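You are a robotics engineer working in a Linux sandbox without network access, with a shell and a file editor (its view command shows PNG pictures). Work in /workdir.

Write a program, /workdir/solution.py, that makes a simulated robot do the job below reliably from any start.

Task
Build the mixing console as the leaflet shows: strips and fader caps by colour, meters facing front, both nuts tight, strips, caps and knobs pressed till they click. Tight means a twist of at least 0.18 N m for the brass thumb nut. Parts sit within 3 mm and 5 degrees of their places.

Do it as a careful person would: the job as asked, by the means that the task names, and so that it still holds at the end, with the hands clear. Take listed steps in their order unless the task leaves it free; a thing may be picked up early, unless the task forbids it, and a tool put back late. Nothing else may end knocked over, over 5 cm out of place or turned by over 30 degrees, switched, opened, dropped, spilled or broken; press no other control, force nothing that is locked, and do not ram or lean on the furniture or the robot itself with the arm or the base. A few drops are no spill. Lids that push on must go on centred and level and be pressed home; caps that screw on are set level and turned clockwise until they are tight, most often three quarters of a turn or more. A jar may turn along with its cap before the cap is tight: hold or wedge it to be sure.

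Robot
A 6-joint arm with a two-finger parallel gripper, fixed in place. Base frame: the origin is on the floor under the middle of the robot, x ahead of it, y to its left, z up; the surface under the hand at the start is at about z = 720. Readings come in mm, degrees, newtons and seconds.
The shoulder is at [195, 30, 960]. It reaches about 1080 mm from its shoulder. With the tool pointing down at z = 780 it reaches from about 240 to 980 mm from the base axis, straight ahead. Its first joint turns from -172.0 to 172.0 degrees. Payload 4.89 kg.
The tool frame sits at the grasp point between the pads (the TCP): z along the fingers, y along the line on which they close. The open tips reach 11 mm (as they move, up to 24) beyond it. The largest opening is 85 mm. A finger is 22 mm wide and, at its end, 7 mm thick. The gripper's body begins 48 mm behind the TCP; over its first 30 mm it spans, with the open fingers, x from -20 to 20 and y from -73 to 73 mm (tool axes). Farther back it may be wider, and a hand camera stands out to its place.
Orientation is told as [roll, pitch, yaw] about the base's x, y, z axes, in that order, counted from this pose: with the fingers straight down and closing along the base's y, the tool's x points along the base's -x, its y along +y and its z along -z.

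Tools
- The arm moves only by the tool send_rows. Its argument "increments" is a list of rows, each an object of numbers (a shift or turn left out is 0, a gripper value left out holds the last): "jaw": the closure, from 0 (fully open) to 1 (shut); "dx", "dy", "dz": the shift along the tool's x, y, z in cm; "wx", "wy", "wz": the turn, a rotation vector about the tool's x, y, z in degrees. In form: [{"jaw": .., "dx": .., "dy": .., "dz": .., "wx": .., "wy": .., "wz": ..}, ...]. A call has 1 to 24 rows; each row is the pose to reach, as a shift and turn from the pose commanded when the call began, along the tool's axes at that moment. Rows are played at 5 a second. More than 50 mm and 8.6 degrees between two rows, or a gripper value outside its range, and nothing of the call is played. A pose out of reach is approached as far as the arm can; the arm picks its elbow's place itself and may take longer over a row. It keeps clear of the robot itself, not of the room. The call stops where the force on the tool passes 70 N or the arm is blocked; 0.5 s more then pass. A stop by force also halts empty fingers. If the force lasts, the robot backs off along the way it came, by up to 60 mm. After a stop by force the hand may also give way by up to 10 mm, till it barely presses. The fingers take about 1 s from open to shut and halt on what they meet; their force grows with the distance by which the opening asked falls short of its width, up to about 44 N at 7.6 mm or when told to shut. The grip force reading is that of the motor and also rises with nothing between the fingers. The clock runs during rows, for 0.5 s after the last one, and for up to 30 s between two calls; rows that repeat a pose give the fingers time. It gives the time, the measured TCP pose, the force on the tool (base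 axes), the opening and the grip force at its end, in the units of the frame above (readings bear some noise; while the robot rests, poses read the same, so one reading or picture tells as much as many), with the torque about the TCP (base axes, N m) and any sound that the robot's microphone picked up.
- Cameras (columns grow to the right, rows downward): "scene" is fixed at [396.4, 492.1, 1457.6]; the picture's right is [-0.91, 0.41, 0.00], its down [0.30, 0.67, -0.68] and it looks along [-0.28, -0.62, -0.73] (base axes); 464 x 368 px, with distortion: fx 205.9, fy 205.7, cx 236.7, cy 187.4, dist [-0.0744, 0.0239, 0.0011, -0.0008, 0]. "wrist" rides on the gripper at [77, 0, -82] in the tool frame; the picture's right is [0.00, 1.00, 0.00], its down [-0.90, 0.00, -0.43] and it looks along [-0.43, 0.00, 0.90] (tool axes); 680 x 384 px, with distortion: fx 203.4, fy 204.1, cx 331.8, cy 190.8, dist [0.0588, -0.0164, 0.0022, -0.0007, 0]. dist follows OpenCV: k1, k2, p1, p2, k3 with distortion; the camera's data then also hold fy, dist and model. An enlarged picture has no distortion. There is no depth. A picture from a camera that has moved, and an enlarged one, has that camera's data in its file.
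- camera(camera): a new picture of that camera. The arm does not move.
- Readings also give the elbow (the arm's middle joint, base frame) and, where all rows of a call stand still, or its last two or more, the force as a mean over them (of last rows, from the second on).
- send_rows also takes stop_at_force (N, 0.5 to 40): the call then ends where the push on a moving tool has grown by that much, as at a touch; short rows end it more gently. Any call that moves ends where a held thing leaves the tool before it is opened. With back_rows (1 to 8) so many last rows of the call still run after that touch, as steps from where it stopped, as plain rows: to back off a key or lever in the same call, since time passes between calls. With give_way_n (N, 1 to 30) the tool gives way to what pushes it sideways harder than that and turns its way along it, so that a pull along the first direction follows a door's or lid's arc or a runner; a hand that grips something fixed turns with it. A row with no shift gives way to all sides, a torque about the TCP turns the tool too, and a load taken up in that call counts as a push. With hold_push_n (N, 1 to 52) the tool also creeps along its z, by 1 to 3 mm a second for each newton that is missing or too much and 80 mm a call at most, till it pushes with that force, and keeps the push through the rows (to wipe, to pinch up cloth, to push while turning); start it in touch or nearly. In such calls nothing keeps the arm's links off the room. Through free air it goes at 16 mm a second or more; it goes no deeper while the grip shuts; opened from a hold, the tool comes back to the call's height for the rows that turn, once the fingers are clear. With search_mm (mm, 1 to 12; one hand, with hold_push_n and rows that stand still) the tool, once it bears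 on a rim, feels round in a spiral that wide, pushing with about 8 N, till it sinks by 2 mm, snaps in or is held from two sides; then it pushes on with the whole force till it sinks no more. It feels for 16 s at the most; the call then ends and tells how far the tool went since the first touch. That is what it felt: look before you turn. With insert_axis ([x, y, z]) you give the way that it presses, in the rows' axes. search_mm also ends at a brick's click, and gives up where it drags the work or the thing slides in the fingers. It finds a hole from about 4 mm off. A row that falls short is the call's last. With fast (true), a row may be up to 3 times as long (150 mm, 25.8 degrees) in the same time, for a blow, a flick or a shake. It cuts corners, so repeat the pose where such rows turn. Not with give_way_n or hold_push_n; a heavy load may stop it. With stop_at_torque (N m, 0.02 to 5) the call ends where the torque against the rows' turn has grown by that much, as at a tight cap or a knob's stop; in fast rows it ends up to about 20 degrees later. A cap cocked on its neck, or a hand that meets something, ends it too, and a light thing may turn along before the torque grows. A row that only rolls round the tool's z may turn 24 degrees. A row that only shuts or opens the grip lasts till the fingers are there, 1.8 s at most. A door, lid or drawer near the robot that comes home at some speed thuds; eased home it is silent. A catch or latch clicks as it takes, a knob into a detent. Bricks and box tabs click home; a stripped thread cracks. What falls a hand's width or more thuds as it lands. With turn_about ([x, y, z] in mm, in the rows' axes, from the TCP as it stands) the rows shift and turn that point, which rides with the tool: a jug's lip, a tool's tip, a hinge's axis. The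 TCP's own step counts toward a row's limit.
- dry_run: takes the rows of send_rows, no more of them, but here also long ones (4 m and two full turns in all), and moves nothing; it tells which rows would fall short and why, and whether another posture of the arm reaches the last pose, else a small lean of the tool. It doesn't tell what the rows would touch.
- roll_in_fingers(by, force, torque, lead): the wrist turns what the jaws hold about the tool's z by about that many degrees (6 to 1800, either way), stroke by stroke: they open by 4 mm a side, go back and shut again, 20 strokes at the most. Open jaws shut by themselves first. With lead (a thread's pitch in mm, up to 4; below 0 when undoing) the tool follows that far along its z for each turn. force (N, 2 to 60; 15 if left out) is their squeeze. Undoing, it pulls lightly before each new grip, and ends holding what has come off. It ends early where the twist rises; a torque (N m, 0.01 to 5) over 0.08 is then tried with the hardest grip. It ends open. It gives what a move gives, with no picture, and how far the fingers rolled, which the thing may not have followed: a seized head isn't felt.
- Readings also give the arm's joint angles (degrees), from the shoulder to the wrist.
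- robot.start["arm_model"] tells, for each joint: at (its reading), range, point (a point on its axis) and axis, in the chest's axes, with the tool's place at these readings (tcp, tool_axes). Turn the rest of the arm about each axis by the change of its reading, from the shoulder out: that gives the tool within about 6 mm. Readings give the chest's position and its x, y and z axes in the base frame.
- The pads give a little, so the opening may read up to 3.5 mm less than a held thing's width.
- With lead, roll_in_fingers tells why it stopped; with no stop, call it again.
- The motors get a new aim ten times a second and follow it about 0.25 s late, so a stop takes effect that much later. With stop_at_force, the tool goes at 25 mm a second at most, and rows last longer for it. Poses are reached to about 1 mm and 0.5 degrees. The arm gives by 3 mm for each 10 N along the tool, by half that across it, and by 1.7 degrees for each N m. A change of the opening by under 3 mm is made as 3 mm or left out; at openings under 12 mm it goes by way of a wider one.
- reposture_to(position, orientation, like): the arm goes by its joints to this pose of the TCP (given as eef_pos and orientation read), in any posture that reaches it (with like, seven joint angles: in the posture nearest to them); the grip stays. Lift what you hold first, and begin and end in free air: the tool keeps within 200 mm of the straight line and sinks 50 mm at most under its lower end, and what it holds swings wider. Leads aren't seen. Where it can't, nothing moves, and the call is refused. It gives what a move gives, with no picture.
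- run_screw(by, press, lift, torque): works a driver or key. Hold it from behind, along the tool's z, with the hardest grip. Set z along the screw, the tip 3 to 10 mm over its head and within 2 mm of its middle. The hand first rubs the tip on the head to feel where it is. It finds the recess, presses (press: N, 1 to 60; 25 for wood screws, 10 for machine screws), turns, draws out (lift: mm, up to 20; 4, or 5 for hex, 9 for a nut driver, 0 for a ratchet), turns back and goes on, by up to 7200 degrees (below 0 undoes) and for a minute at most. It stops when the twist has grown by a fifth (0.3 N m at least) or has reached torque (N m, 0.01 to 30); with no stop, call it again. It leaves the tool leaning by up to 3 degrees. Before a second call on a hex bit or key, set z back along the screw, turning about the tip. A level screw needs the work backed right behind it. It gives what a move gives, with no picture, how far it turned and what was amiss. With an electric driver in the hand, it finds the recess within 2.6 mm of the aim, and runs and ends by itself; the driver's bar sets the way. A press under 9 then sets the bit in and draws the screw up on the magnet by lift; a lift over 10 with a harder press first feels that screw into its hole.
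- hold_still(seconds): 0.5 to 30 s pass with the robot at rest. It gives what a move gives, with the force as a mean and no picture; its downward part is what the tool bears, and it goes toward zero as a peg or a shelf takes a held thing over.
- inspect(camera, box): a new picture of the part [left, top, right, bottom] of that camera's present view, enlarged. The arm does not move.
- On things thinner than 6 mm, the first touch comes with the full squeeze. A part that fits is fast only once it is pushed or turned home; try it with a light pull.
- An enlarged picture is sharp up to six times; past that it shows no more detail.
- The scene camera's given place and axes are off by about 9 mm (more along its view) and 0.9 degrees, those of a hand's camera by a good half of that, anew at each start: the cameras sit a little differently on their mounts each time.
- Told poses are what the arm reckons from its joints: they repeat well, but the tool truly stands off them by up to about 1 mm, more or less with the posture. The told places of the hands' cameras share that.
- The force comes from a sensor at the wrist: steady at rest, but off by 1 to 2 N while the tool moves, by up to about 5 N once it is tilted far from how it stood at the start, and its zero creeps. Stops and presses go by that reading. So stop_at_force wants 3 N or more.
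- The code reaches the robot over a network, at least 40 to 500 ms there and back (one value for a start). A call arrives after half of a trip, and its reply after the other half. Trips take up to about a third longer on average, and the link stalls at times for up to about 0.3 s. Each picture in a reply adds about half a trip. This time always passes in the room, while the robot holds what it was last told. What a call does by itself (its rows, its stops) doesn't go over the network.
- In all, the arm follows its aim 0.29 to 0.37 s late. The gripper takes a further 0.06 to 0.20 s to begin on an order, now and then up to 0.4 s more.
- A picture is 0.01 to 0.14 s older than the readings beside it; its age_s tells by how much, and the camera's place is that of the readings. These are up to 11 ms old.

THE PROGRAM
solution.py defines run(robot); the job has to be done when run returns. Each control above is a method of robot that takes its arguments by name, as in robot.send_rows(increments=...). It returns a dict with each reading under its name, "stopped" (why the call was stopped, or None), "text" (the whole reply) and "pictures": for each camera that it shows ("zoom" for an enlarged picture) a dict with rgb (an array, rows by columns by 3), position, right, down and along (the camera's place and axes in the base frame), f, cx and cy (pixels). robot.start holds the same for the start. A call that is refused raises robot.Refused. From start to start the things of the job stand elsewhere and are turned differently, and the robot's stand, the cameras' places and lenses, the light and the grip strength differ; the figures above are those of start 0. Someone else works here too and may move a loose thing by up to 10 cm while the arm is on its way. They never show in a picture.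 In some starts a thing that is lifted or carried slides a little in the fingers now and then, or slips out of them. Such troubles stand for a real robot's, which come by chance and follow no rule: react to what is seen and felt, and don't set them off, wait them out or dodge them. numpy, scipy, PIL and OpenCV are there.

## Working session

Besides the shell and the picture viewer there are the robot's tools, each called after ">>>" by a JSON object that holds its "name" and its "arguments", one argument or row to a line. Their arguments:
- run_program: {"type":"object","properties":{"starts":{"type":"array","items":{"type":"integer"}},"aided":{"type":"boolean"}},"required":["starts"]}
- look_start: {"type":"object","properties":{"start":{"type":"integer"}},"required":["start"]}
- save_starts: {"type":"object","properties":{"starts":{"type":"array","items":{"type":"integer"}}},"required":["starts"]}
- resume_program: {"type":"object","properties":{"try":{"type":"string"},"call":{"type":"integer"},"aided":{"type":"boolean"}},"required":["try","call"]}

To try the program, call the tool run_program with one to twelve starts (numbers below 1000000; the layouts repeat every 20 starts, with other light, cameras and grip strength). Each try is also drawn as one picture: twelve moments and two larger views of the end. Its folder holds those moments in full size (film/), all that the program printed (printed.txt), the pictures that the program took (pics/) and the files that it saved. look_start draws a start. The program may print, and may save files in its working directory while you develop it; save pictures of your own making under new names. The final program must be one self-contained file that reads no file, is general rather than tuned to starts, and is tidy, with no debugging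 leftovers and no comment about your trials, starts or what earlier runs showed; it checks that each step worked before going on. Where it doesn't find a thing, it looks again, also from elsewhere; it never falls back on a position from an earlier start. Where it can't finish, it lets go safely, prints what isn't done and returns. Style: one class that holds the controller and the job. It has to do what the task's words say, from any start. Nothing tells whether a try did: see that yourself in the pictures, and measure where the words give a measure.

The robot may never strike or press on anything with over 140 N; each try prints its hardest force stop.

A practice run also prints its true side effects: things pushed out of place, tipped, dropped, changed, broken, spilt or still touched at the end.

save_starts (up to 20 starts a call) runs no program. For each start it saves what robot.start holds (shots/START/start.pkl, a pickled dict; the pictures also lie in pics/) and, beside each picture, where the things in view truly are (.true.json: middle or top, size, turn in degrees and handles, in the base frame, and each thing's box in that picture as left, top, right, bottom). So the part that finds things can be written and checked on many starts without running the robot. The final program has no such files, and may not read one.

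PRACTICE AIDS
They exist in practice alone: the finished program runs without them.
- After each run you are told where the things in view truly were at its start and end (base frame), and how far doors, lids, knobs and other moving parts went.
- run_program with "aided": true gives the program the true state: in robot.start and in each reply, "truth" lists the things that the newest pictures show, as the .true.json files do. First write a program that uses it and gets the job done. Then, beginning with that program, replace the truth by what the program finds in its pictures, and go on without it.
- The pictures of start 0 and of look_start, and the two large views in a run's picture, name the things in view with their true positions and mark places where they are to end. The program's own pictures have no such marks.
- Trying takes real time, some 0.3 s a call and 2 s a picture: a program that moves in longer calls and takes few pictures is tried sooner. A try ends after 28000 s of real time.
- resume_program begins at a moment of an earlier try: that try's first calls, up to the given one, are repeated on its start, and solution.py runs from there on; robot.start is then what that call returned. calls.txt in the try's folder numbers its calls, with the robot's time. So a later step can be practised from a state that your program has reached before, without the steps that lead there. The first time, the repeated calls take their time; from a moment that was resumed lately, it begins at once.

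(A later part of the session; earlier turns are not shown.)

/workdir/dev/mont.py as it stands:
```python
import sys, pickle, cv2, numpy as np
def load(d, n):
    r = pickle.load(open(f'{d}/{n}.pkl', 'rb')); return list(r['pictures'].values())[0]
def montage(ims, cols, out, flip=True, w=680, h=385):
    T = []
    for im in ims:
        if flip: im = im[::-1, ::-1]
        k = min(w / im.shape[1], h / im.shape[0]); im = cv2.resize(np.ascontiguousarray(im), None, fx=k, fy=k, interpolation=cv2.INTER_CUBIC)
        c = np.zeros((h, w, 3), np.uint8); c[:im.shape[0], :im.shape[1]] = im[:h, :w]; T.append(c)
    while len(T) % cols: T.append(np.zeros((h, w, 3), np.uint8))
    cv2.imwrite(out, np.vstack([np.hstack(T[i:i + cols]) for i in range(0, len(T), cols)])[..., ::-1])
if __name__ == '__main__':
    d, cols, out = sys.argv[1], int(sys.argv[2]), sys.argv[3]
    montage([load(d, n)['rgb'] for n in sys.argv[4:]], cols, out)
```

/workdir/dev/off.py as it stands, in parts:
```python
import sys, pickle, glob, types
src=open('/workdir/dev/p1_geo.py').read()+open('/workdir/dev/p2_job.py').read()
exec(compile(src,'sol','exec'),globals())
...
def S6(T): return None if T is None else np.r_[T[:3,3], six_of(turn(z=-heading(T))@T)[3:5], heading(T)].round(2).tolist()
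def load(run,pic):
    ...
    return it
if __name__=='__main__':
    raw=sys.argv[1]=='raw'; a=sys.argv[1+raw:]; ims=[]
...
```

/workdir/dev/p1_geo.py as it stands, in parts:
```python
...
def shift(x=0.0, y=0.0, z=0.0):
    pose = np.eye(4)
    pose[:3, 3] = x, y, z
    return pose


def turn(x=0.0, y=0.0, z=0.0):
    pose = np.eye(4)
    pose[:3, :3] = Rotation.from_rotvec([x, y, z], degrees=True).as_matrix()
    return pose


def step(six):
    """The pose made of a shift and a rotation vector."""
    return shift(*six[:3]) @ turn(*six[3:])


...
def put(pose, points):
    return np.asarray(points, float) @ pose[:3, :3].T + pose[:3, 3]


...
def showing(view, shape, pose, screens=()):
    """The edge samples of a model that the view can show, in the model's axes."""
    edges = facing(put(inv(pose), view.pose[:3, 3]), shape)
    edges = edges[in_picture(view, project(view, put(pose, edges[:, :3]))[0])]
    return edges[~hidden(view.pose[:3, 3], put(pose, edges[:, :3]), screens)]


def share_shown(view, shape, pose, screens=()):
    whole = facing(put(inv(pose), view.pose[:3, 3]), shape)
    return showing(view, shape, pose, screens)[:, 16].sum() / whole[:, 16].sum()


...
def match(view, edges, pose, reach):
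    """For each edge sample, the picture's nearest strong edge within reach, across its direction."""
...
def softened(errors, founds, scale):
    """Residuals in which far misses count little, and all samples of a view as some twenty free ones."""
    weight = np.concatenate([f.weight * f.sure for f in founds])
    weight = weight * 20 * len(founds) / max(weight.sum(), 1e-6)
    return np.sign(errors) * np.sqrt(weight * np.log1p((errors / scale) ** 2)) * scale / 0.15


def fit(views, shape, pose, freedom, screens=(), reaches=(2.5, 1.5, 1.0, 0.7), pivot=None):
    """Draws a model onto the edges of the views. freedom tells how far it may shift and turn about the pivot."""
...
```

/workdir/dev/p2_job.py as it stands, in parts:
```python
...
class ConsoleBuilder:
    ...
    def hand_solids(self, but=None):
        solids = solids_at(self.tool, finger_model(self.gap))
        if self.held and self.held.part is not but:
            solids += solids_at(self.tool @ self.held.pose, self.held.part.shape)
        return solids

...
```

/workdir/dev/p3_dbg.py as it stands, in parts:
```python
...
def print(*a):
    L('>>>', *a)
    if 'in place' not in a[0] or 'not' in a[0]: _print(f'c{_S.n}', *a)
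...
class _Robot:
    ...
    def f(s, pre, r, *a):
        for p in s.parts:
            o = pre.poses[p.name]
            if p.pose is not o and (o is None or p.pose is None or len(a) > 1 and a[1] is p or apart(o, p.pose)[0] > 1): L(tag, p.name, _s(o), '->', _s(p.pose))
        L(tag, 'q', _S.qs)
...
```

```bash
cd /workdir && cat > /tmp/cal.py <<'E'
import sys; sys.path.insert(0,'/workdir/dev')
from off import *
import off
def views_of(run,pics):
    out=[]
    for n in pics:
        b,v=load(run,n); out.append((b,v))
    return out
def adjust(anchors,start,extra):
    spread=np.array([6,6,6,.7,.7,.7,50,50,50,20]+[.02,.02,.05,1,1]); free=np.r_[np.ones(10),extra].astype(bool)
    def errs(x):
        val=np.zeros(15); val[free]=x
        pose=start@shift(*val[6:9])@turn(z=val[9])@turn(val[13],val[14],0); E=[]
        for a in anchors:
            cam=a.view.told@step(val[:6])
            loc=(put(pose,a.points)-cam[:3,3])@cam[:3,:3]; fl=loc[:,:2]/loc[:,2:]
            r2=(fl**2).sum(1,keepdims=True)
            px=fl*(1+val[12]*r2)*a.view.f*[1+val[10],1+val[10]+val[11]]+a.view.centre
            E.append(((px-a.target)*a.across).sum(1)*a.grain)
        return val,pose,E
    x=np.zeros(free.sum())
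    for sc in (5,1,.3):
        x=least_squares(lambda x:np.r_[softened(np.concatenate(errs(x)[2]),anchors,sc),x/spread[free]],x).x
    val,pose,E=errs(x)
    return val,pose,[round(float(np.median(np.abs(e))),2) for e in E]
if __name__=='__main__':
  for run,fr in (('016_start24',(530,-270)),('016_start25',(530,-270)),('016_start26',(580,-220))):
    F=shift(*fr,748); A=[]
    for n in range(2,23):
        try: b,v=load(run,n)
        except Exception: break
        if b.held: break
        if n>=8 and share_shown(v,b.frame_shape,F)<.35: continue
        v.pose=v.told@load(run,9)[0].mount_error
        p,q=fit([v],b.frame_shape,F,(20,20,20,3,3,5),b.hand_solids(),reaches=(7,4,2.5,1.5,.8,.8))
        print(run,n,S6(p),round(q,2),round(share_shown(v,b.frame_shape,F),2),v.f.round(1),v.centre.round(1))
        if q>.7: A.append((n,match(v,showing(v,b.frame_shape,p,b.hand_solids()),p,.8)))
    for name,sel in (('six',[a for n,a in A if n<8]),('all',[a for n,a in A])):
        for extra in ([0,0,0,0,0],[1,1,1,0,0],[0,0,0,1,1]):
            val,pose,E=adjust(sel,F,extra); print(name,val[:6],S6(pose),val[10:13]*100,E)
E
python3 /tmp/cal.py
```

```text
016_start24 2 [530.21, -270.57, 747.63, 0.02, -0.04, 0.23] 0.89 1.0 [417.2 417.2] [341.9 317.2]
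016_start24 3 [530.23, -270.4, 747.77, -0.13, -0.13, 0.26] 0.88 1.0 [373.7 373.7] [338.9 336.9]
016_start24 4 [529.77, -270.39, 747.54, -0.03, 0.16, 0.26] 0.88 0.85 [412.6 412.6] [338.9 341.9]
016_start24 5 [530.01, -270.44, 747.62, -0.12, 0.39, 0.22] 0.86 0.86 [415.4 415.4] [340.  321.5]
016_start24 6 [529.94, -270.19, 747.87, -0.12, 0.02, 0.23] 0.88 0.87 [415.6 415.6] [336.1 323.5]
016_start24 7 [530.11, -270.67, 747.56, -0.53, 0.34, 0.3] 0.88 0.87 [414.6 414.6] [340.9 341.7]
016_start24 10 [530.38, -270.48, 747.16, -0.0, 0.09, 0.25] 0.84 1.0 [364.4 364.4] [339.8 320.3]
016_start24 15 [530.35, -269.9, 747.82, -0.07, -0.22, 0.25] 0.81 0.88 [364.4 364.4] [338.1 320.3]
six [-3.49  3.34  4.41 -0.55  0.39  0.24] [530.11, -270.46, 747.85, 0.0, 0.0, 0.25] [0. 0. 0.] [0.19, 0.17, 0.25, 0.21, 0.27, 0.18]
six [-3.46  3.6   3.91 -0.5   0.37  0.29] [530.11, -270.47, 747.81, 0.0, 0.0, 0.2] [ 0.32 -0.14  0.  ] [0.17, 0.17, 0.23, 0.2, 0.26, 0.17]
six [-3.28  3.39  4.43 -0.53  0.39  0.08] [530.08, -270.48, 747.82, -0.22, 0.05, 0.41] [0. 0. 0.] [0.17, 0.15, 0.24, 0.18, 0.27, 0.16]
all [-3.31  4.02  4.51 -0.39  0.28  0.48] [530.13, -270.49, 747.84, 0.0, 0.0, -0.02] [0. 0. 0.] [0.17, 0.17, 0.27, 0.21, 0.29, 0.17, 0.23, 0.27]
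all [-3.3   3.91  5.57 -0.45  0.28  0.48] [530.14, -270.49, 748.0, 0.0, 0.0, -0.02] [-0.4  -0.15 -0.24] [0.17, 0.17, 0.25, 0.21, 0.27, 0.17, 0.23, 0.27]
all [-2.91  4.24  4.6  -0.33  0.2   0.44] [530.06, -270.53, 747.75, -0.19, 0.15, 0.0] [0. 0. 0.] [0.16, 0.16, 0.25, 0.18, 0.3, 0.16, 0.23, 0.26]
016_start25 2 [529.99, -269.85, 748.9, -0.32, 0.04, -0.96] 0.91 1.0 [419.3 419.3] [339.  318.7]
016_start25 3 [530.12, -270.15, 748.94, 0.12, 0.02, -0.95] 0.93 1.0 [377. 377.] [338.9 336.5]
016_start25 4 [529.71, -270.33, 748.67, -0.09, 0.2, -0.95] 0.92 0.85 [412.6 412.6] [338.9 341.9]
016_start25 5 [530.03, -269.94, 749.2, -0.1, -0.09, -0.95] 0.9 0.84 [419.3 419.3] [336.2 318.7]
016_start25 6 [529.85, -270.01, 748.98, -0.2, 0.21, -0.98] 0.92 0.86 [415.6 415.6] [338.  325.4]
016_start25 7 [529.91, -270.13, 749.0, -0.34, 0.17, -0.95] 0.91 0.84 [410.6 410.6] [340.9 340.2]
016_start25 10 [529.91, -269.8, 748.76, -0.27, 0.11, -0.97] 0.89 1.0 [359.1 359.1] [334.8 310.8]
016_start25 13 [530.88, -277.12, 746.15, -1.45, 0.14, -1.08] 0.67 0.35 [362.1 362.1] [332.4 308.5]
016_start25 15 [529.9, -271.99, 749.06, -0.39, 0.01, -0.97] 0.92 0.89 [360.6 360.6] [334.  310.5]
016_start25 20 [530.02, -268.06, 748.94, -0.46, 0.0, -0.88] 0.86 0.39 [359.1 359.1] [334.8 310.8]
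six [ 1.84 -2.39  3.32 -0.07 -1.17  0.82] [529.98, -270.06, 749.03, 0.0, 0.0, -1.01] [0. 0. 0.] [0.19, 0.17, 0.29, 0.13, 0.14, 0.15]
six [ 1.86 -2.79  1.81 -0.13 -1.16  0.82] [529.96, -270.07, 748.7, 0.0, 0.0, -1.01] [ 0.79  0.05 -0.01] [0.2, 0.16, 0.24, 0.14, 0.14, 0.15]
six [ 2.04 -1.99  3.52  0.02 -1.2   0.76] [529.91, -270.08, 748.87, -0.11, 0.27, -0.96] [0. 0. 0.] [0.19, 0.16, 0.29, 0.17, 0.14, 0.13]
all [ 0.8  -2.53  3.26 -0.11 -0.7  -0.08] [530.01, -270.08, 749.03, 0.0, 0.0, 0.01] [0. 0. 0.] [0.26, 0.23, 0.29, 0.16, 0.15, 0.16, 0.16, 0.17, 0.23]
all [ 0.83 -2.89  2.78 -0.17 -0.71 -0.08] [530.01, -270.09, 748.83, 0.0, 0.0, 0.01] [ 0.33  0.04 -0.19] [0.26, 0.21, 0.26, 0.15, 0.15, 0.16, 0.17, 0.18, 0.23]
all [ 1.11 -2.45  3.27 -0.09 -0.77 -0.1 ] [529.96, -270.11, 748.96, -0.18, 0.13, 0.02] [0. 0. 0.] [0.28, 0.19, 0.29, 0.14, 0.14, 0.15, 0.15, 0.16, 0.23]
016_start26 2 [579.47, -218.87, 748.17, 0.3, -0.07, 0.77] 0.94 1.0 [419.3 419.3] [341.9 318.7]
016_start26 3 [579.71, -218.77, 747.91, -0.14, -0.06, 0.77] 0.95 1.0 [373.7 373.7] [339.8 336.9]
016_start26 4 [579.49, -219.08, 748.09, 0.14, -0.06, 0.81] 0.92 0.86 [412.6 412.6] [340.9 341.9]
016_start26 5 [579.52, -218.89, 748.0, 0.11, 0.35, 0.79] 0.93 0.83 [419.5 419.5] [339.  320.8]
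016_start26 6 [579.65, -219.31, 748.06, -0.04, -0.14, 0.81] 0.95 0.86 [415.8 415.8] [339.9 327.4]
016_start26 7 [579.35, -218.92, 747.87, -0.09, 0.35, 0.79] 0.92 0.83 [414. 414.] [341.7 341.5]
six [-1.95 -4.9  -0.79 -0.55  0.34 -0.3 ] [579.53, -218.94, 748.09, 0.0, 0.0, 0.84] [0. 0. 0.] [0.14, 0.16, 0.17, 0.1, 0.28, 0.13]
six [-2.08 -5.31 -1.98 -0.6   0.37 -0.31] [579.51, -218.95, 747.83, 0.0, 0.0, 0.86] [0.56 0.12 0.04] [0.15, 0.15, 0.14, 0.11, 0.26, 0.12]
six [-1.99 -4.47 -0.58 -0.45  0.34 -0.24] [579.47, -218.93, 747.93, 0.09, 0.25, 0.76] [0. 0. 0.] [0.13, 0.15, 0.14, 0.1, 0.28, 0.11]
all [-1.95 -4.9  -0.79 -0.55  0.34 -0.3 ] [579.53, -218.94, 748.09, 0.0, 0.0, 0.84] [0. 0. 0.] [0.14, 0.16, 0.17, 0.1, 0.28, 0.13]
all [-2.08 -5.31 -1.98 -0.6   0.37 -0.31] [579.51, -218.95, 747.83, 0.0, 0.0, 0.86] [0.56 0.12 0.04] [0.15, 0.15, 0.14, 0.11, 0.26, 0.12]
all [-1.99 -4.47 -0.58 -0.45  0.34 -0.24] [579.47, -218.93, 747.93, 0.09, 0.25, 0.76] [0. 0. 0.] [0.13, 0.15, 0.14, 0.1, 0.28, 0.11]
```

```bash
cd /workdir && grep -n 'c7[5-9]\]\|c8[0-9]\]\|c9[0-9]\]' runs/016_start22/log.txt | cut -d: -f2- | cut -c1-250
```

```text
[ 127.4 c75]    send_rows  [592.9, 115.4, 797.0] [-0.2, 0.4, -0.7] F [0.0, -1.0, -0.1] g 32.0 
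[ 128.9 c76]    send_rows  [592.8, 115.2, 868.2] [-0.2, 0.2, -0.7] F [0.3, -0.2, -1.4] g 32.0 
[ 128.9 c76]       landed True [0.2  0.05 0.11] [0.2  0.2  0.39]
[ 131.5 c77]    send_rows  [565.3, -165.8, 869.4] [-0.3, 0.2, -0.7] F [1.4, -1.3, -1.5] g 32.0 
[ 131.5 c77]       landed True [0.05 0.47 1.31] [0.3  0.2  0.38]
[ 133.5 c78]    send_rows {'stop_at_force': 8} [565.4, -165.9, 845.5] [0.0, -0.2, -0.2] F [0.5, -0.4, -0.7] g 32.0 
[ 133.5 c78]       landed True [0.15 0.37 0.01] [-0.   -0.2  -0.12]
[ 133.5 c79]    inspect pic 20 [79, 82, 575, 362]
[ 133.5 c79] HELD blue strip [-0.02 -0.23  0.31] [ 0.21 -0.22 -0.15] [0.92]
[ 133.5 c79] see_frame [581.15, -120.44, 748.67, 0.0, 0.0, -0.32] [0.92]
[ 133.5 c79] PLACE blue strip frame [581.15, -120.44, 748.67, 0.0, 0.0, -0.32] seat [565.89, -166.35, 763.07, 0.0, 0.0, -0.32] nominal [565.89, -166.35, 763.07, 0.0, 0.0, -0.32] [0.92]
[ 135.1 c80]    send_rows  [566.4, -165.5, 833.9] [0.0, -0.2, 0.3] F [0.5, -0.8, -1.7] g 32.0 
[ 135.1 c80]       landed True [ 0.15  0.61 -0.34] [-0.02 -0.43 -0.32]
[ 137.1 c81]    send_rows {'stop_at_force': 4} [566.5, -165.7, 828.2] [0.0, -0.2, 0.3] F [0.8, -0.2, 0.1] g 32.0 stopped in row 7: the force on the tool changed by as much as was asked; the commanded pose now lies on the row's line, as far along as t
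[ 137.1 c81]       landed False [ 0.25  0.41 17.96] [-0.02 -0.43 -0.32]
[ 137.1 c81] ENTER blue strip height 16.96 off [ -0.18   0.41 -16.96  -0.02  -0.43  -0.32]
[ 139.1 c82]    send_rows {'hold_push_n': 26} [565.2, -165.6, 818.2] [0.1, 0.3, 0.3] F [-5.6, 2.5, 22.7] g 32.0 
[ 139.1 c82] pressed (26, 6) height 6.96 off [ 1.08  0.51 -6.95 -0.12  0.07 -0.32]
[ 141.0 c83]    send_rows {'hold_push_n': 36} [565.3, -165.7, 816.8] [0.1, 0.2, 0.3] F [-10.0, 4.4, 34.0] g 32.0 
[ 141.0 c83] pressed (36, 6) height 5.56 off [ 0.98  0.41 -5.55 -0.12 -0.03 -0.32]
[ 142.8 c84]    send_rows {'hold_push_n': 2} [565.9, -166.2, 817.9] [0.0, 0.0, 0.4] F [-1.2, 0.3, 2.5] g 32.0 
[ 142.8 c84] pressed (2,) height 6.66 off [ 0.38 -0.09 -6.65 -0.02 -0.23 -0.42]
[ 142.8 c84] >>> blue strip: it does not go home
[ 144.3 c85]    send_rows  [566.2, -166.0, 852.7] [0.1, 0.1, 0.4] F [1.2, -0.9, -1.4] g 32.0 
[ 145.5 c86]    send_rows  [566.3, -166.0, 867.1] [0.1, 0.1, 0.4] F [1.0, -0.2, -1.3] g 32.0 
[ 145.5 c86]       landed True [ 0.1  0.  -0.3] [-0.  0. -0.]
[ 148.1 c87]    send_rows  [593.4, 115.6, 867.4] [-0.2, 0.2, -0.2] F [0.5, -0.9, -0.5] g 32.0 
[ 148.1 c87]       landed True [0.44 0.22 0.  ] [ 0.18 -0.03  0.2 ]
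[ 151.7 c88]    send_rows {'stop_at_force': 8} [593.8, 115.3, 805.0] [-0.2, 0.2, -0.2] F [0.7, -0.7, -0.4] g 32.0 
[ 151.7 c88]       landed True [ 0.84 -0.08  0.15] [ 0.18 -0.03  0.2 ]
[ 153.4 c89]    send_rows {'stop_at_force': 4} [593.9, 115.4, 802.3] [-0.1, 0.4, -0.2] F [0.3, -0.3, 1.4] g 32.0 stopped in row 6: the force on the tool changed by as much as was asked; the commanded pose now lies on the row's line, as far along as t
[ 153.4 c89]       landed False [ 0.94  0.02 11.45] [0.08 0.17 0.2 ]
[ 155.2 c90]    send_rows  [593.8, 115.4, 802.4] [-0.2, 0.3, -0.2] F [0.3, -0.5, -0.1] g 36.0 
[ 156.8 c91]    send_rows  [593.5, 115.4, 837.1] [-0.2, 0.3, -0.2] F [0.8, -0.1, -0.7] g 36.0 
[ 156.8 c91] plan blue strip (32, [592.6, 115.15, 796.81, 0.0, 0.0, -0.31], 42, 0, -35.0)
[ 158.0 c92]    send_rows  [593.1, 115.4, 858.2] [-0.2, 0.3, -0.2] F [1.0, -0.6, -0.7] g 36.0 
[ 159.1 c93]    send_rows  [593.2, 115.3, 858.3] [0.1, -0.1, -0.2] F [1.6, -0.6, -0.7] g 41.9 
[ 160.5 c94]    send_rows  [592.8, 114.8, 810.7] [0.1, -0.1, -0.2] F [0.3, -0.1, 0.1] g 41.9 
[ 160.5 c95]    inspect pic 21 [108, 87, 548, 335]
[ 160.5 c95] check blue strip [592.6, 115.15, 748.68, 0.0, 0.0, -0.31] -> None
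[ 160.5 c95] check q [0.4, 0.39, 0.92, 0.89]
[ 162.2 c96]    send_rows  [592.4, 114.9, 859.1] [0.1, -0.1, -0.2] F [0.5, -0.8, -0.4] g 41.9 
[ 163.7 c97]    send_rows  [643.9, 114.7, 961.2] [0.2, 9.1, 0.3] F [0.8, 0.2, -0.9] g 85.1 
[ 163.7 c98]    inspect pic 22 [136, 14, 519, 231]
[ 163.7 c98] check q [0.95, 0.78]
[ 163.7 c98] seek blue strip None -> [596.62, 115.06, 748.68, 0.0, 0.0, -0.47]
[ 163.7 c98] seek q [0.95, 0.78, 0.97, 0.83, 0.0, 0.0, 0.0, 0.01, 0.78, 0.95, 0.0, 0.0, 0.84, 0.97, 0.0, 0.0, 0.0, 0.01, 0.76, 0.7, 0.75, 0.63, 0.0, 0.0, 0.0, 0.0, 0.75, 0.7]
[ 163.7 c98] plan blue strip (32, [596.62, 115.06, 796.81, 0.0, 0.0, -0.47], 42, 0, -35.0)
[ 167.0 c99]    send_rows  [596.2, 115.1, 858.2] [0.0, 0.2, -0.7] F [1.3, -1.3, 0.1] g 41.9 
```

```bash
cd /workdir && for s in 21 22 23 26; do echo == $s; grep -h 'HELD\|ENTER' runs/016_start$s/log.txt | cut -c9-150; done
```

```text
== 21
c28] HELD red strip [-0.03 -0.02 -0.13] [ 0.46 -0.19 -0.2 ] [0.93]
c30] ENTER red strip height 0.7 off [-0.22 -0.05 -0.7   0.07 -0.02  0.01]
c45] HELD yellow strip [ 0.   -0.22 -0.02] [ 0.37  0.15 -0.18] [0.96]
c47] ENTER yellow strip height 1.04 off [-0.19 -0.05 -1.04  0.    0.08 -0.2 ]
c77] HELD green strip [-0.01 -0.16 -0.06] [ 0.05 -0.27 -0.28] [0.92]
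c79] ENTER green strip height 1.31 off [ 0.06  0.26 -1.31  0.19 -0.06  0.02]
c94] HELD blue strip [-0.02 -0.12 -0.17] [ 0.21  0.01 -0.23] [0.93]
c96] ENTER blue strip height 1.08 off [-0.3   0.01 -1.08 -0.12 -0.12 -0.19]
c111] HELD white strip [ 0.   -0.07  0.06] [ 0.36 -0.28 -0.32] [0.94]
c113] ENTER white strip height 1.46 off [ 0.21  0.31 -1.46  0.   -0.07 -0.01]
c130] HELD meter bridge [-0.08  0.11  0.02] [ 0.02  0.17 -0.64] [0.85]
c132] ENTER meter bridge height 1.39 off [ 0.41  0.17 -1.39  0.12 -0.09  0.06]
c149] HELD left nut [-0.   -0.09  0.01] [ 0.07 -0.07 -0.07] [0.94]
c151] ENTER left nut height 6.71 off [ 0.1   0.47 -6.71 -0.    0.31 -0.15]
c166] HELD right nut [ 0.01 -0.23  0.  ] [ 0.12 -0.23 -0.09] [0.92]
c168] ENTER right nut height 6.63 off [ 0.22  0.11 -6.63  0.02  0.27 -0.22]
c185] HELD red fader cap [ 0.02  0.1  -0.06] [-0.4  -0.32  0.2 ] [0.95]
c187] ENTER red fader cap height 0.59 off [-0.87 -0.23 -0.58  0.22 -0.1  -0.16]
c201] HELD yellow fader cap [-0.01  0.04  0.04] [-0.12  0.31  0.2 ] [0.9]
c203] ENTER yellow fader cap height 0.46 off [-0.46 -0.13 -0.46  0.19 -0.16  0.09]
c217] HELD green fader cap [ 0.    0.13 -0.04] [-0.62 -0.37  0.17] [0.95]
c219] ENTER green fader cap height 0.49 off [-0.36 -0.47 -0.49 -0.1  -0.17  0.11]
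c233] HELD blue fader cap [ 0.01  0.1  -0.04] [ 0.18 -0.33  0.23] [0.97]
c235] ENTER blue fader cap height 0.33 off [-0.18 -0.33 -0.33  0.11  0.1   0.19]
c249] HELD white fader cap [-0.02  0.07  0.03] [-0.34 -0.37  0.15] [0.89]
c251] ENTER white fader cap height 0.97 off [-0.22 -0.49 -0.97 -0.12 -0.13 -0.21]
c267] HELD knob of the red strip [-0.   -0.02 -0.  ] [-0.7  -0.5   0.18] [0.95]
c269] ENTER knob of the red strip height 1.14 off [-0.71 -0.37 -1.14 -0.   -0.22  0.16]
c285] HELD knob of the yellow strip [ 0.01 -0.02 -0.01] [-0.89 -0.    0.14] [0.89]
c287] ENTER knob of the yellow strip height 0.59 off [-0.39 -0.1  -0.59  0.01 -0.12  0.19]
c301] HELD knob of the green strip [-0.   -0.05 -0.01] [-0.76 -0.21  0.  ] [0.9]
c304] ENTER knob of the green strip height 0.47 off [-1.68  0.37 -0.47  0.7   0.45  0.16]
c318] HELD knob of the blue strip [-0.05  0.01 -0.  ] [-0.76 -0.57  0.  ] [0.94]
c320] ENTER knob of the blue strip height 0.74 off [-0.48 -0.76 -0.74  0.35  0.01  0.3 ]
== 22
c28] HELD red strip [-0.01 -0.06  0.18] [-0.04 -0.25 -0.26] [0.93]
c30] ENTER red strip height 1.18 off [-0.24  0.04 -1.18 -0.11 -0.06 -0.07]
c45] HELD yellow strip [0.01 0.12 0.18] [ 0.26 -0.27 -0.13] [0.95]
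c47] ENTER yellow strip height 1.05 off [-0.47  0.3  -1.05 -0.09  0.02 -0.03]
c62] HELD green strip [0.01 0.05 0.3 ] [ 0.07  0.   -0.1 ] [0.92]
c64] ENTER green strip height 1.02 off [ 0.33 -0.12 -1.02 -0.09  0.05  0.18]
c79] HELD blue strip [-0.02 -0.23  0.31] [ 0.21 -0.22 -0.15] [0.92]
c81] ENTER blue strip height 16.96 off [ -0.18   0.41 -16.96  -0.02  -0.43  -0.32]
c107] HELD blue strip [0.02 0.1  0.16] [ 0.05 -0.04 -0.2 ] [0.93]
c110] ENTER blue strip height 0.97 off [-0.24  1.58 -0.96  1.02 -0.2  -0.  ]
c125] HELD white strip [ 0.02 -0.2   0.2 ] [ 0.17 -0.11 -0.26] [0.95]
c127] ENTER white strip height 1.1 off [ 0.45  0.12 -1.1  -0.08 -0.1   0.18]
c144] HELD meter bridge [-0.14  0.1   0.16] [ 0.2   0.21 -0.79] [0.82]
c146] ENTER meter bridge height 0.85 off [ 0.3  -0.18 -0.85 -0.04  0.2   0.15]
c163] HELD left nut [ 0.03  0.02 -0.  ] [-0.55 -0.14  0.03] [0.91]
c165] ENTER left nut height 6.43 off [ 0.34  0.34 -6.42  0.13 -0.38 -0.1 ]
c180] HELD right nut [ 0.04 -0.15 -0.  ] [-0.    0.14 -0.02] [0.92]
c182] ENTER right nut height 6.71 off [ 0.42  0.35 -6.71 -0.06 -0.05  0.18]
c198] HELD red fader cap [ 0.01  0.11 -0.04] [-0.16 -0.17  0.32] [0.94]
c200] ENTER red fader cap height 0.77 off [-0.39 -0.07 -0.77 -0.09  0.21  0.03]
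c214] HELD yellow fader cap [ 0.02 -0.04 -0.03] [-0.36  0.06  0.12] [0.91]
c216] ENTER yellow fader cap height 0.69 off [-0.51  0.01 -0.69  0.02 -0.24 -0.22]
c230] HELD green fader cap [0.   0.08 0.03] [-0.33  0.04  0.11] [0.88]
c232] ENTER green fader cap height 0.6 off [-0.39  0.09 -0.6   0.1   0.08  0.02]
c246] HELD blue fader cap [-0.01  0.06  0.03] [ 0.41 -0.19  0.22] [0.92]
c248] ENTER blue fader cap height 0.77 off [-0.12  0.04 -0.77 -0.11  0.06 -0.04]
c262] HELD white fader cap [-0.01  0.06  0.07] [-0.89  0.03  0.04] [0.85]
c264] ENTER white fader cap height 0.4 off [-0.48 -0.01 -0.4  -0.01  0.06  0.11]
c280] HELD knob of the red strip [-0.03 -0.03  0.01] [-0.14 -0.11  0.15] [0.86]
c282] ENTER knob of the red strip height 0.68 off [-0.38 -0.25 -0.68  0.37 -0.03  0.01]
c298] HELD knob of the yellow strip [ 0.04 -0.13 -0.  ] [ 0.14 -0.07  0.05] [0.87]
c300] ENTER knob of the yellow strip height 0.21 off [-0.62 -0.22 -0.21  0.14  0.07  0.14]
c318] HELD knob of the green strip [-0.03 -0.05 -0.  ] [-0.58 -0.45  0.03] [0.92]
c320] ENTER knob of the green strip height 4.93 off [-0.62 -0.27 -4.93 -0.23  0.05  0.12]
c334] HELD knob of the blue strip [-0.   -0.08 -0.01] [-0.74 -0.17  0.07] [0.91]
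c336] ENTER knob of the blue strip height 0.66 off [-0.56 -0.08 -0.66  0.2   0.12  0.08]
== 23
c28] HELD red strip [-0.03  0.18 -0.16] [ 0.26  0.21 -0.01] [0.94]
c30] ENTER red strip height 1.2 off [-0.01  0.16 -1.19 -0.33 -0.02 -0.05]
c45] HELD yellow strip [ 0.03 -0.01 -0.11] [ 0.14 -0.11 -0.28] [0.93]
c47] ENTER yellow strip height 1.25 off [-0.78 -0.04 -1.25 -0.07 -0.11 -0.06]
c62] HELD green strip [ 0.    0.01 -0.2 ] [ 0.38  0.11 -0.2 ] [0.92]
c64] ENTER green strip height 1.18 off [-0.62  0.03 -1.18  0.1   0.01 -0.12]
c79] HELD blue strip [-0.01  0.08 -0.07] [ 0.25 -0.01 -0.  ] [0.92]
c81] ENTER blue strip height 0.85 off [-0.05  0.34 -0.85  0.09  0.08 -0.01]
c96] HELD white strip [-0.01  0.03 -0.12] [0.14 0.05 0.02] [0.94]
c98] ENTER white strip height 0.84 off [-0.44 -0.48 -0.84 -0.11  0.03 -0.08]
c115] HELD meter bridge [-0.09 -0.05  0.04] [ 0.09  0.23 -0.44] [0.83]
c117] ENTER meter bridge height 1.33 off [-0.37  0.84 -1.33  0.11 -0.05  0.19]
c134] HELD left nut [0.01 0.   0.  ] [-0.22  0.13  0.06] [0.93]
c136] ENTER left nut height 6.56 off [-0.19 -0.03 -6.56  0.21 -0.2  -0.11]
c151] HELD right nut [-0.   -0.05 -0.  ] [-0.04  0.37  0.09] [0.92]
c153] ENTER right nut height 6.72 off [ 0.38 -0.12 -6.72 -0.1  -0.15 -0.06]
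c170] HELD red fader cap [ 0.02  0.07 -0.09] [-0.3  -0.28  0.2 ] [0.93]
c172] ENTER red fader cap height 0.93 off [-0.47 -0.16 -0.93 -0.28  0.17 -0.03]
c186] HELD yellow fader cap [ 0.03  0.01 -0.1 ] [ 0.28 -0.05  0.22] [0.85]
c188] ENTER yellow fader cap height 1.18 off [ 0.05 -0.2  -1.18 -0.07 -0.09  0.16]
c202] HELD green fader cap [ 0.02  0.11 -0.08] [-0.45 -0.06  0.17] [0.94]
c204] ENTER green fader cap height 0.86 off [-0.37 -0.17 -0.86  0.22  0.01 -0.06]
c218] HELD blue fader cap [ 0.02  0.13 -0.06] [ 0.43 -0.02  0.27] [0.91]
c220] ENTER blue fader cap height 0.97 off [-0.52  0.26 -0.97 -0.08 -0.07  0.03]
c234] HELD white fader cap [ 0.04 -0.04 -0.06] [-0.4   0.51  0.17] [0.9]
c236] ENTER white fader cap height 0.82 off [-0.42 -0.14 -0.82 -0.06  0.26  0.13]
c252] HELD knob of the red strip [-0.01 -0.13 -0.  ] [-0.35 -0.02  0.18] [0.85]
c254] ENTER knob of the red strip height 1.24 off [-0.57 -0.42 -1.24 -0.11 -0.03  0.24]
c270] HELD knob of the yellow strip [-0.03 -0.03 -0.  ] [-1.16 -0.05  0.01] [0.89]
c272] ENTER knob of the yellow strip height 0.74 off [-0.7  -0.6  -0.75  0.27  0.27 -0.08]
c286] HELD knob of the green strip [ 0.  -0.1 -0. ] [-0.14 -0.01  0.12] [0.89]
c288] ENTER knob of the green strip height 1.27 off [-0.5  -0.02 -1.27  0.   -0.2  -0.06]
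c302] HELD knob of the blue strip [ 0.   -0.15  0.  ] [-0.67 -0.1   0.1 ] [0.88]
c304] ENTER knob of the blue strip height 1.09 off [-0.66 -0.37 -1.1   0.1   0.35  0.19]
== 26
c28] HELD red strip [ 0.01  0.02 -0.49] [ 0.1   0.39 -0.21] [0.94]
c30] ENTER red strip height 1.29 off [-0.09 -0.05 -1.29  0.21  0.02 -0.11]
c45] HELD yellow strip [-0.03 -0.03 -0.68] [ 0.29  0.14 -0.34] [0.94]
c47] ENTER yellow strip height 1.36 off [-0.34 -0.22 -1.35 -0.13 -0.03  0.14]
c62] HELD green strip [ 0.02 -0.02 -0.67] [ 0.42  0.27 -0.34] [0.92]
c64] ENTER green strip height 0.91 off [-0.16  0.14 -0.91 -0.08 -0.02  0.17]
c88] HELD blue strip [-0.    0.21 -0.61] [ 0.5   0.14 -0.16] [0.93]
c90] ENTER blue strip height 0.92 off [-0.29  0.44 -0.92 -0.1   0.11  0.23]
c105] HELD white strip [ 0.    0.18 -0.38] [ 0.88  0.46 -0.06] [0.93]
c107] ENTER white strip height 0.56 off [-0.4   0.11 -0.56  0.   -0.12  0.15]
c124] HELD meter bridge [ 0.01  0.05 -0.3 ] [-0.27  0.37 -0.36] [0.77]
c126] ENTER meter bridge height 0.82 off [ 0.35 -0.22 -0.82 -0.09 -0.15 -0.07]
c143] HELD left nut [ 0.04 -0.03  0.  ] [0.07 0.34 0.01] [0.9]
c146] ENTER left nut height 6.6 off [ 0.29  0.09 -6.6   0.34 -0.83 -0.  ]
c161] HELD right nut [-0.02 -0.04  0.01] [0.04 0.47 0.1 ] [0.9]
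c167] HELD right nut [-0.04 -0.06 -0.  ] [ 0.05 -0.02 -0.04] [0.92]
c169] ENTER right nut height 6.38 off [ 0.41 -0.02 -6.38 -0.07  0.    0.12]
c186] HELD red fader cap [ 0.04  0.12 -0.09] [-0.66  0.16  0.13] [0.85]
c188] ENTER red fader cap height 0.94 off [-0.41 -0.19 -0.94 -0.06 -0.18  0.08]
c204] HELD yellow fader cap [ 0.04  0.06 -0.05] [-0.47  0.35  0.18] [0.9]
c206] ENTER yellow fader cap height 0.57 off [-0.43 -0.33 -0.57  0.34  0.06 -0.11]
c224] HELD green fader cap [ 0.    0.08 -0.01] [-0.25  0.5   0.14] [0.92]
c226] ENTER green fader cap height 0.7 off [-0.34 -0.36 -0.7   0.2  -0.02 -0.17]
c240] HELD blue fader cap [ 0.04  0.17 -0.04] [-0.39  0.54  0.12] [0.89]
c242] ENTER blue fader cap height 0.78 off [-0.29  0.01 -0.78  0.04 -0.33 -0.32]
c256] HELD white fader cap [-0.01 -0.04 -0.  ] [-0.22  0.16  0.11] [0.84]
c258] ENTER white fader cap height 0.7 off [-0.9   0.1  -0.71  0.09  0.16 -0.1 ]
c274] HELD knob of the red strip [-0.   -0.13 -0.  ] [-1.32  0.62 -0.02] [0.9, 0.92, 0.92, 0.92, 0.35, 0.27, 0.36, 0.92, 0.92, 0.6, 0.92, 0.92
c276] ENTER knob of the red strip height 1.22 off [-0.48  0.   -1.22  0.1   0.07 -0.14]
c292] HELD knob of the yellow strip [-0.01 -0.1  -0.  ] [-1.34  0.39 -0.17] [0.88, 0.91, 0.63, 0.91, 0.41, 0.29, 0.39, 0.92, 0.92, 0.63, 0.92,
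c294] ENTER knob of the yellow strip height 0.13 off [-0.84 -0.47 -0.13 -0.01  0.1   0.24]
c308] HELD knob of the green strip [ 0.02 -0.15 -0.  ] [-0.37  0.41  0.05] [0.92]
c310] ENTER knob of the green strip height 0.51 off [-0.39  0.07 -0.51  0.02  0.25  0.12]
c324] HELD knob of the blue strip [-0.03 -0.06 -0.  ] [-0.69  0.47  0.01] [0.9]
c326] ENTER knob of the blue strip height 0.29 off [-0.69 -0.25 -0.29  0.17  0.14 -0.16]
```

```bash
cd /workdir && for s in 014_start0 016_start21 016_start22 016_start23 016_start26; do echo == $s; grep -h 'check .*-> None\|seek .*None ->\|>>>' runs/$s/log.txt | grep -v 'in place\| c17\]\| c19\]' | cut -c1-150; done; grep 'c15[6-9]\]\|c16[0-9]\]' runs/016_start26/log.txt | cut -c1-200
```

```text
== 014_start0
[ 209.0 c117] >>> meter bridge: it does not go home
[ 231.8 c128] check knob of the green strip [624.64, -410.25, 748.31, 0.0, 0.0, 51.0] -> None
[ 258.5 c142] seek knob of the green strip None -> [624.94, -410.08, 748.31, 0.0, 0.0, 48.0]
[ 695.8 c213] check green fader cap [565.54, -555.51, 748.31, 0.0, 0.0, 0.41] -> None
[ 699.4 c216] seek green fader cap None -> [565.0, -555.53, 748.31, 0.0, 0.0, 0.18]
[ 703.6 c219] check green fader cap [565.0, -555.53, 748.31, 0.0, 0.0, 0.18] -> None
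[ 707.2 c222] seek green fader cap None -> [565.02, -555.62, 748.31, 0.0, 0.0, -0.12]
[ 711.4 c225] check green fader cap [565.02, -555.62, 748.31, 0.0, 0.0, -0.12] -> None
[ 715.0 c228] seek green fader cap None -> [565.09, -555.58, 748.31, 0.0, 0.0, 0.02]
[ 719.1 c231] check green fader cap [565.09, -555.58, 748.31, 0.0, 0.0, 0.02] -> None
[ 722.7 c234] seek green fader cap None -> [564.9, -555.32, 748.31, 0.0, 0.0, 0.27]
[ 726.8 c237] check green fader cap [564.9, -555.32, 748.31, 0.0, 0.0, 0.27] -> None
[ 731.2 c240] seek green fader cap None -> [564.83, -555.61, 748.31, 0.0, 0.0, 0.01]
[ 735.3 c243] check green fader cap [564.83, -555.61, 748.31, 0.0, 0.0, 0.01] -> None
[ 735.3 c243] >>> green fader cap: it does not stay in its place
[ 740.3 c247] seek green fader cap None -> [565.02, -555.69, 748.31, 0.0, 0.0, 0.16]
[ 744.4 c250] check green fader cap [565.02, -555.69, 748.31, 0.0, 0.0, 0.16] -> None
[ 748.1 c253] check knob of the blue strip [624.8, -360.21, 748.31, 0.0, 0.0, 3.0] -> None
[ 748.1 c253] seek green fader cap None -> [564.67, -555.43, 748.31, 0.0, 0.0, -0.03]
[ 752.5 c256] check green fader cap [564.67, -555.43, 748.31, 0.0, 0.0, -0.03] -> None
[ 756.1 c259] seek green fader cap None -> [564.75, -555.46, 748.31, 0.0, 0.0, -0.15]
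[ 759.5 c261] seek knob of the blue strip None -> [625.13, -359.81, 748.31, 0.0, 0.0, 0.0]
[ 764.3 c264] check green fader cap [565.75, -555.26, 748.31, 0.0, 0.0, 0.5] -> None
[ 767.9 c267] seek green fader cap None -> [565.01, -555.68, 748.31, 0.0, 0.0, 0.41]
[ 772.1 c270] check green fader cap [565.01, -555.68, 748.31, 0.0, 0.0, 0.41] -> None
[ 775.7 c273] seek green fader cap None -> [565.09, -555.38, 748.31, 0.0, 0.0, -0.04]
[ 779.9 c276] check green fader cap [565.09, -555.38, 748.31, 0.0, 0.0, -0.04] -> None
[ 783.5 c279] seek green fader cap None -> [565.11, -555.33, 748.31, 0.0, 0.0, -0.08]
[ 788.2 c282] check green fader cap [565.11, -555.33, 748.31, 0.0, 0.0, -0.08] -> None
[ 788.2 c282] >>> green fader cap: it does not stay in its place
[ 793.2 c286] seek green fader cap None -> [565.17, -555.3, 748.31, 0.0, 0.0, 0.15]
[ 797.4 c289] check green fader cap [565.17, -555.3, 748.31, 0.0, 0.0, 0.15] -> None
[ 801.0 c292] seek green fader cap None -> [564.73, -555.74, 748.31, 0.0, 0.0, 0.13]
[ 805.1 c295] check green fader cap [564.73, -555.74, 748.31, 0.0, 0.0, 0.13] -> None
[ 808.7 c298] check knob of the blue strip [625.13, -359.81, 748.31, 0.0, 0.0, 0.0] -> None
[ 808.7 c298] seek green fader cap None -> [564.79, -555.24, 748.31, 0.0, 0.0, 0.15]
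[ 813.2 c301] check green fader cap [564.79, -555.24, 748.31, 0.0, 0.0, 0.15] -> None
[ 816.8 c304] seek green fader cap None -> [565.18, -555.37, 748.31, 0.0, 0.0, -0.07]
[ 820.1 c306] seek knob of the blue strip None -> [625.04, -359.95, 748.31, 0.0, 0.0, 0.0]
[ 824.9 c309] check green fader cap [565.57, -555.3, 748.31, 0.0, 0.0, 0.37] -> None
[ 828.5 c312] seek green fader cap None -> [565.03, -555.56, 748.31, 0.0, 0.0, 0.03]
[ 832.5 c315] check green fader cap [565.03, -555.56, 748.31, 0.0, 0.0, 0.03] -> None
[ 836.1 c318] seek green fader cap None -> [565.51, -555.42, 748.31, 0.0, 0.0, 1.0]
[ 840.2 c321] check green fader cap [565.51, -555.42, 748.31, 0.0, 0.0, 1.0] -> None
[ 840.2 c321] >>> green fader cap: it does not stay in its place
[ 845.2 c325] seek green fader cap None -> [565.19, -555.44, 748.31, 0.0, 0.0, 0.11]
[ 849.3 c328] check green fader cap [565.19, -555.44, 748.31, 0.0, 0.0, 0.11] -> None
[ 852.9 c331] seek green fader cap None -> [565.3, -555.7, 748.31, 0.0, 0.0, 0.05]
[ 857.0 c334] check green fader cap [565.3, -555.7, 748.31, 0.0, 0.0, 0.05] -> None
[ 860.6 c337] seek green fader cap None -> [565.24, -555.45, 748.31, 0.0, 0.0, 0.58]
[ 865.2 c340] check green fader cap [565.24, -555.45, 748.31, 0.0, 0.0, 0.58] -> None
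[ 868.8 c343] seek green fader cap None -> [564.86, -555.23, 748.31, 0.0, 0.0, -0.14]
[ 872.8 c346] check green fader cap [564.86, -555.23, 748.31, 0.0, 0.0, -0.14] -> None
[ 876.5 c349] seek green fader cap None -> [564.81, -555.67, 748.31, 0.0, 0.0, 0.03]
[ 880.5 c352] check green fader cap [564.81, -555.67, 748.31, 0.0, 0.0, 0.03] -> None
[ 884.1 c355] seek green fader cap None -> [565.13, -555.71, 748.31, 0.0, 0.0, 0.06]
[ 888.2 c358] check green fader cap [565.13, -555.71, 748.31, 0.0, 0.0, 0.06] -> None
[ 888.2 c358] >>> green fader cap: it does not stay in its place
[ 893.1 c362] seek green fader cap None -> [564.7, -555.53, 748.31, 0.0, 0.0, 0.27]
[ 897.3 c365] check green fader cap [564.7, -555.53, 748.31, 0.0, 0.0, 0.27] -> None
[ 900.9 c368] seek green fader cap None -> [564.86, -555.25, 748.31, 0.0, 0.0, 0.32]
[ 904.9 c371] check green fader cap [564.86, -555.25, 748.31, 0.0, 0.0, 0.32] -> None
[ 908.5 c374] seek green fader cap None -> [565.09, -555.7, 748.31, 0.0, 0.0, 0.18]
[ 912.5 c377] check green fader cap [565.09, -555.7, 748.31, 0.0, 0.0, 0.18] -> None
[ 916.1 c380] seek green fader cap None -> [565.14, -555.67, 748.31, 0.0, 0.0, 0.39]
[ 921.9 c383] check green fader cap [565.14, -555.67, 748.31, 0.0, 0.0, 0.39] -> None
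[ 925.5 c386] check knob of the blue strip [625.04, -359.95, 748.31, 0.0, 0.0, 0.0] -> None
[ 925.5 c386] seek green fader cap None -> [565.0, -555.78, 748.31, 0.0, 0.0, 0.44]
[ 929.8 c389] check green fader cap [565.0, -555.78, 748.31, 0.0, 0.0, 0.44] -> None
[ 933.3 c392] seek green fader cap None -> [564.87, -555.4, 748.31, 0.0, 0.0, 0.93]
[ 936.6 c394] seek knob of the blue strip None -> [624.85, -359.96, 748.31, 0.0, 0.0, 0.0]
[ 941.3 c397] check green fader cap [565.23, -555.33, 748.31, 0.0, 0.0, -0.08] -> None
[ 941.3 c397] >>> green fader cap: it does not stay in its place
[ 946.3 c401] seek green fader cap None -> [565.26, -555.58, 748.31, 0.0, 0.0, 0.35]
[ 950.3 c404] check green fader cap [565.26, -555.58, 748.31, 0.0, 0.0, 0.35] -> None
[ 953.9 c407] seek green fader cap None -> [565.11, -555.32, 748.31, 0.0, 0.0, -0.16]
[ 958.5 c410] check green fader cap [565.11, -555.32, 748.31, 0.0, 0.0, -0.16] -> None
[ 962.1 c413] seek green fader cap None -> [565.0, -555.56, 748.31, 0.0, 0.0, 0.9]
[ 966.2 c416] check green fader cap [565.0, -555.56, 748.31, 0.0, 0.0, 0.9] -> None
[ 969.8 c419] seek green fader cap None -> [565.09, -555.62, 748.31, 0.0, 0.0, 0.37]
[ 973.9 c422] check green fader cap [565.09, -555.62, 748.31, 0.0, 0.0, 0.37] -> None
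[ 977.5 c425] seek green fader cap None -> [565.09, -555.34, 748.31, 0.0, 0.0, 0.29]
[ 981.5 c428] check green fader cap [565.09, -555.34, 748.31, 0.0, 0.0, 0.29] -> None
[ 985.1 c431] seek green fader cap None -> [565.2, -555.53, 748.31, 0.0, 0.0, 0.56]
[ 989.2 c434] check green fader cap [565.2, -555.53, 748.31, 0.0, 0.0, 0.56] -> None
[ 989.2 c434] >>> green fader cap: it does not stay in its place
[ 994.2 c438] seek green fader cap None -> [565.36, -555.68, 748.31, 0.0, 0.0, 0.2]
[ 998.2 c441] check green fader cap [565.36, -555.68, 748.31, 0.0, 0.0, 0.2] -> None
[1001.7 c444] seek green fader cap None -> [564.86, -555.35, 748.31, 0.0, 0.0, 0.84]
== 016_start21
[ 121.1 c56] check green strip [580.04, 115.0, 748.71, 0.0, 0.0, 0.18] -> None
[ 125.8 c59] seek green strip None -> [551.6, 123.58, 748.71, 0.0, 0.0, -1.06]
[ 139.3 c65] >>> green strip: it slipped out of the fingers
[ 143.0 c68] seek green strip None -> [551.17, 127.55, 748.71, 0.0, 0.0, -3.85]
== 016_start22
[ 142.8 c84] >>> blue strip: it does not go home
[ 160.5 c95] check blue strip [592.6, 115.15, 748.68, 0.0, 0.0, -0.31] -> None
[ 163.7 c98] seek blue strip None -> [596.62, 115.06, 748.68, 0.0, 0.0, -0.47]
== 016_start23
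== 016_start26
[ 128.9 c76] >>> blue strip: it slipped out of the fingers
[ 131.9 c79] seek blue strip None -> [591.41, 15.89, 748.09, 0.0, 0.0, 1.01]
[ 621.8 c181] check blue fader cap [514.11, -456.32, 748.09, 0.0, 0.0, 6.83] -> None
[ 645.9 c196] seek blue fader cap None -> [515.05, -453.97, 748.09, 0.0, 0.0, 7.29]
[ 423.5 c156]    inspect pic 36 [221, 159, 445, 285]
[ 423.5 c156] check right nut [631.22, -443.38, 748.09, 0.0, 0.0, 0.0] -> [632.16, -443.49, 748.09, 0.0, 0.0, 0.0]
[ 423.5 c156] check q [0.96]
[ 425.9 c157]    send_rows {'stop_at_force': 5} [632.6, -443.9, 777.0] [-0.1, 0.0, -0.1] F [-0.5, 0.3, 0.7] g 38.1 
[ 427.2 c158]    send_rows  [632.6, -443.8, 777.1] [-0.1, 0.0, -0.1] F [-0.3, 0.5, 0.5] g 28.1 
[ 428.8 c159]    send_rows  [632.5, -443.9, 848.7] [-0.1, 0.0, -0.1] F [-0.4, 0.2, -1.5] g 28.1 
[ 428.8 c159]       landed True [ 0.34 -0.41  0.01] [0.1 0.  0.1]
[ 430.3 c160]    send_rows  [652.8, -326.9, 850.8] [0.1, 0.1, 1.0] F [-0.5, -0.3, 0.1] g 28.1 
[ 430.3 c160]       landed True [ 0.2   0.19 -0.29] [-0.1   0.1  -0.11]
[ 430.3 c161]    inspect pic 37 [187, 150, 480, 316]
[ 430.3 c161] HELD right nut [-0.02 -0.04  0.01] [0.04 0.47 0.1 ] [0.9]
[ 430.3 c161] see_frame [580.89, -220.19, 748.68, 0.0, 0.0, 0.89] [0.46]
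[ 430.3 c161] PLACE right nut frame [580.89, -220.19, 748.68, 0.0, 0.0, 0.89] seat [652.16, -327.1, 792.08, 0.0, 0.0, 0.89] nominal [652.16, -327.1, 792.08, 0.0, 0.0, 0.89] [0.46]
[ 431.8 c162]    send_rows  [652.8, -327.0, 870.0] [0.1, 0.1, 1.0] F [-0.6, 0.2, -0.6] g 28.1 
[ 431.8 c162]       landed True [ 0.13  0.02 -0.03] [-0.06  0.07 -0.07]
[ 433.9 c163]    send_rows  [625.0, -219.8, 1074.6] [-0.1, 9.0, 0.1] F [-0.6, 0.0, -0.7] g 28.1 
[ 433.9 c163]       landed True [-0.29  0.37 -0.2 ] [ 0.12 -0.   -0.1 ]
[ 433.9 c164]    inspect pic 38 [95, 0, 567, 267]
[ 433.9 c164] frame [579.85, -217.77, 748.26, 0.0, 0.0, 1.03] [0.81, 0.81, 0.47, 0.61]
[ 437.7 c165]    send_rows  [651.9, -325.1, 869.4] [0.0, 0.1, 1.1] F [-0.6, 0.4, 0.3] g 28.1 
[ 437.7 c165]       landed True [ 0.01 -0.15 -0.21] [-0.02  0.06 -0.07]
[ 439.4 c166]    send_rows {'stop_at_force': 8} [652.0, -325.1, 850.6] [0.0, 0.1, 1.1] F [-1.1, 0.3, -0.5] g 28.1 
[ 439.4 c166]       landed True [ 0.11 -0.15 -0.17] [-0.02  0.06 -0.07]
[ 439.4 c167]    inspect pic 39 [188, 150, 481, 316]
[ 439.4 c167] HELD right nut [-0.04 -0.06 -0.  ] [ 0.05 -0.02 -0.04] [0.92]
[ 439.4 c167] see_frame [578.14, -219.18, 748.56, 0.0, 0.0, 1.22] [0.72]
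[ 439.4 c167] PLACE right nut frame [578.14, -219.18, 748.56, 0.0, 0.0, 1.22] seat [650.01, -325.68, 791.96, 0.0, 0.0, 1.22] nominal [650.01, -325.68, 791.96, 0.0, 0.0, 1.22] [0.72]
[ 441.1 c168]    send_rows  [651.1, -326.4, 840.5] [0.0, 0.1, 1.1] F [-0.9, 0.6, -0.6] g 28.1 
[ 441.1 c168]       landed True [ 0.5  -0.32  0.48] [-0.07  0.    0.12]
[ 443.9 c169]    send_rows {'stop_at_force': 4} [650.2, -326.1, 827.4] [0.0, 0.1, 1.1] F [-0.2, -0.1, 0.7] g 28.1 stopped in row 11: the force on the tool changed by as much as was asked; the commande
[ 443.9 c169]       landed False [-0.4  -0.02  7.38] [-0.07  0.    0.12]
[ 443.9 c169] ENTER right nut height 6.38 off [ 0.41 -0.02 -6.38 -0.07  0.    0.12]
```

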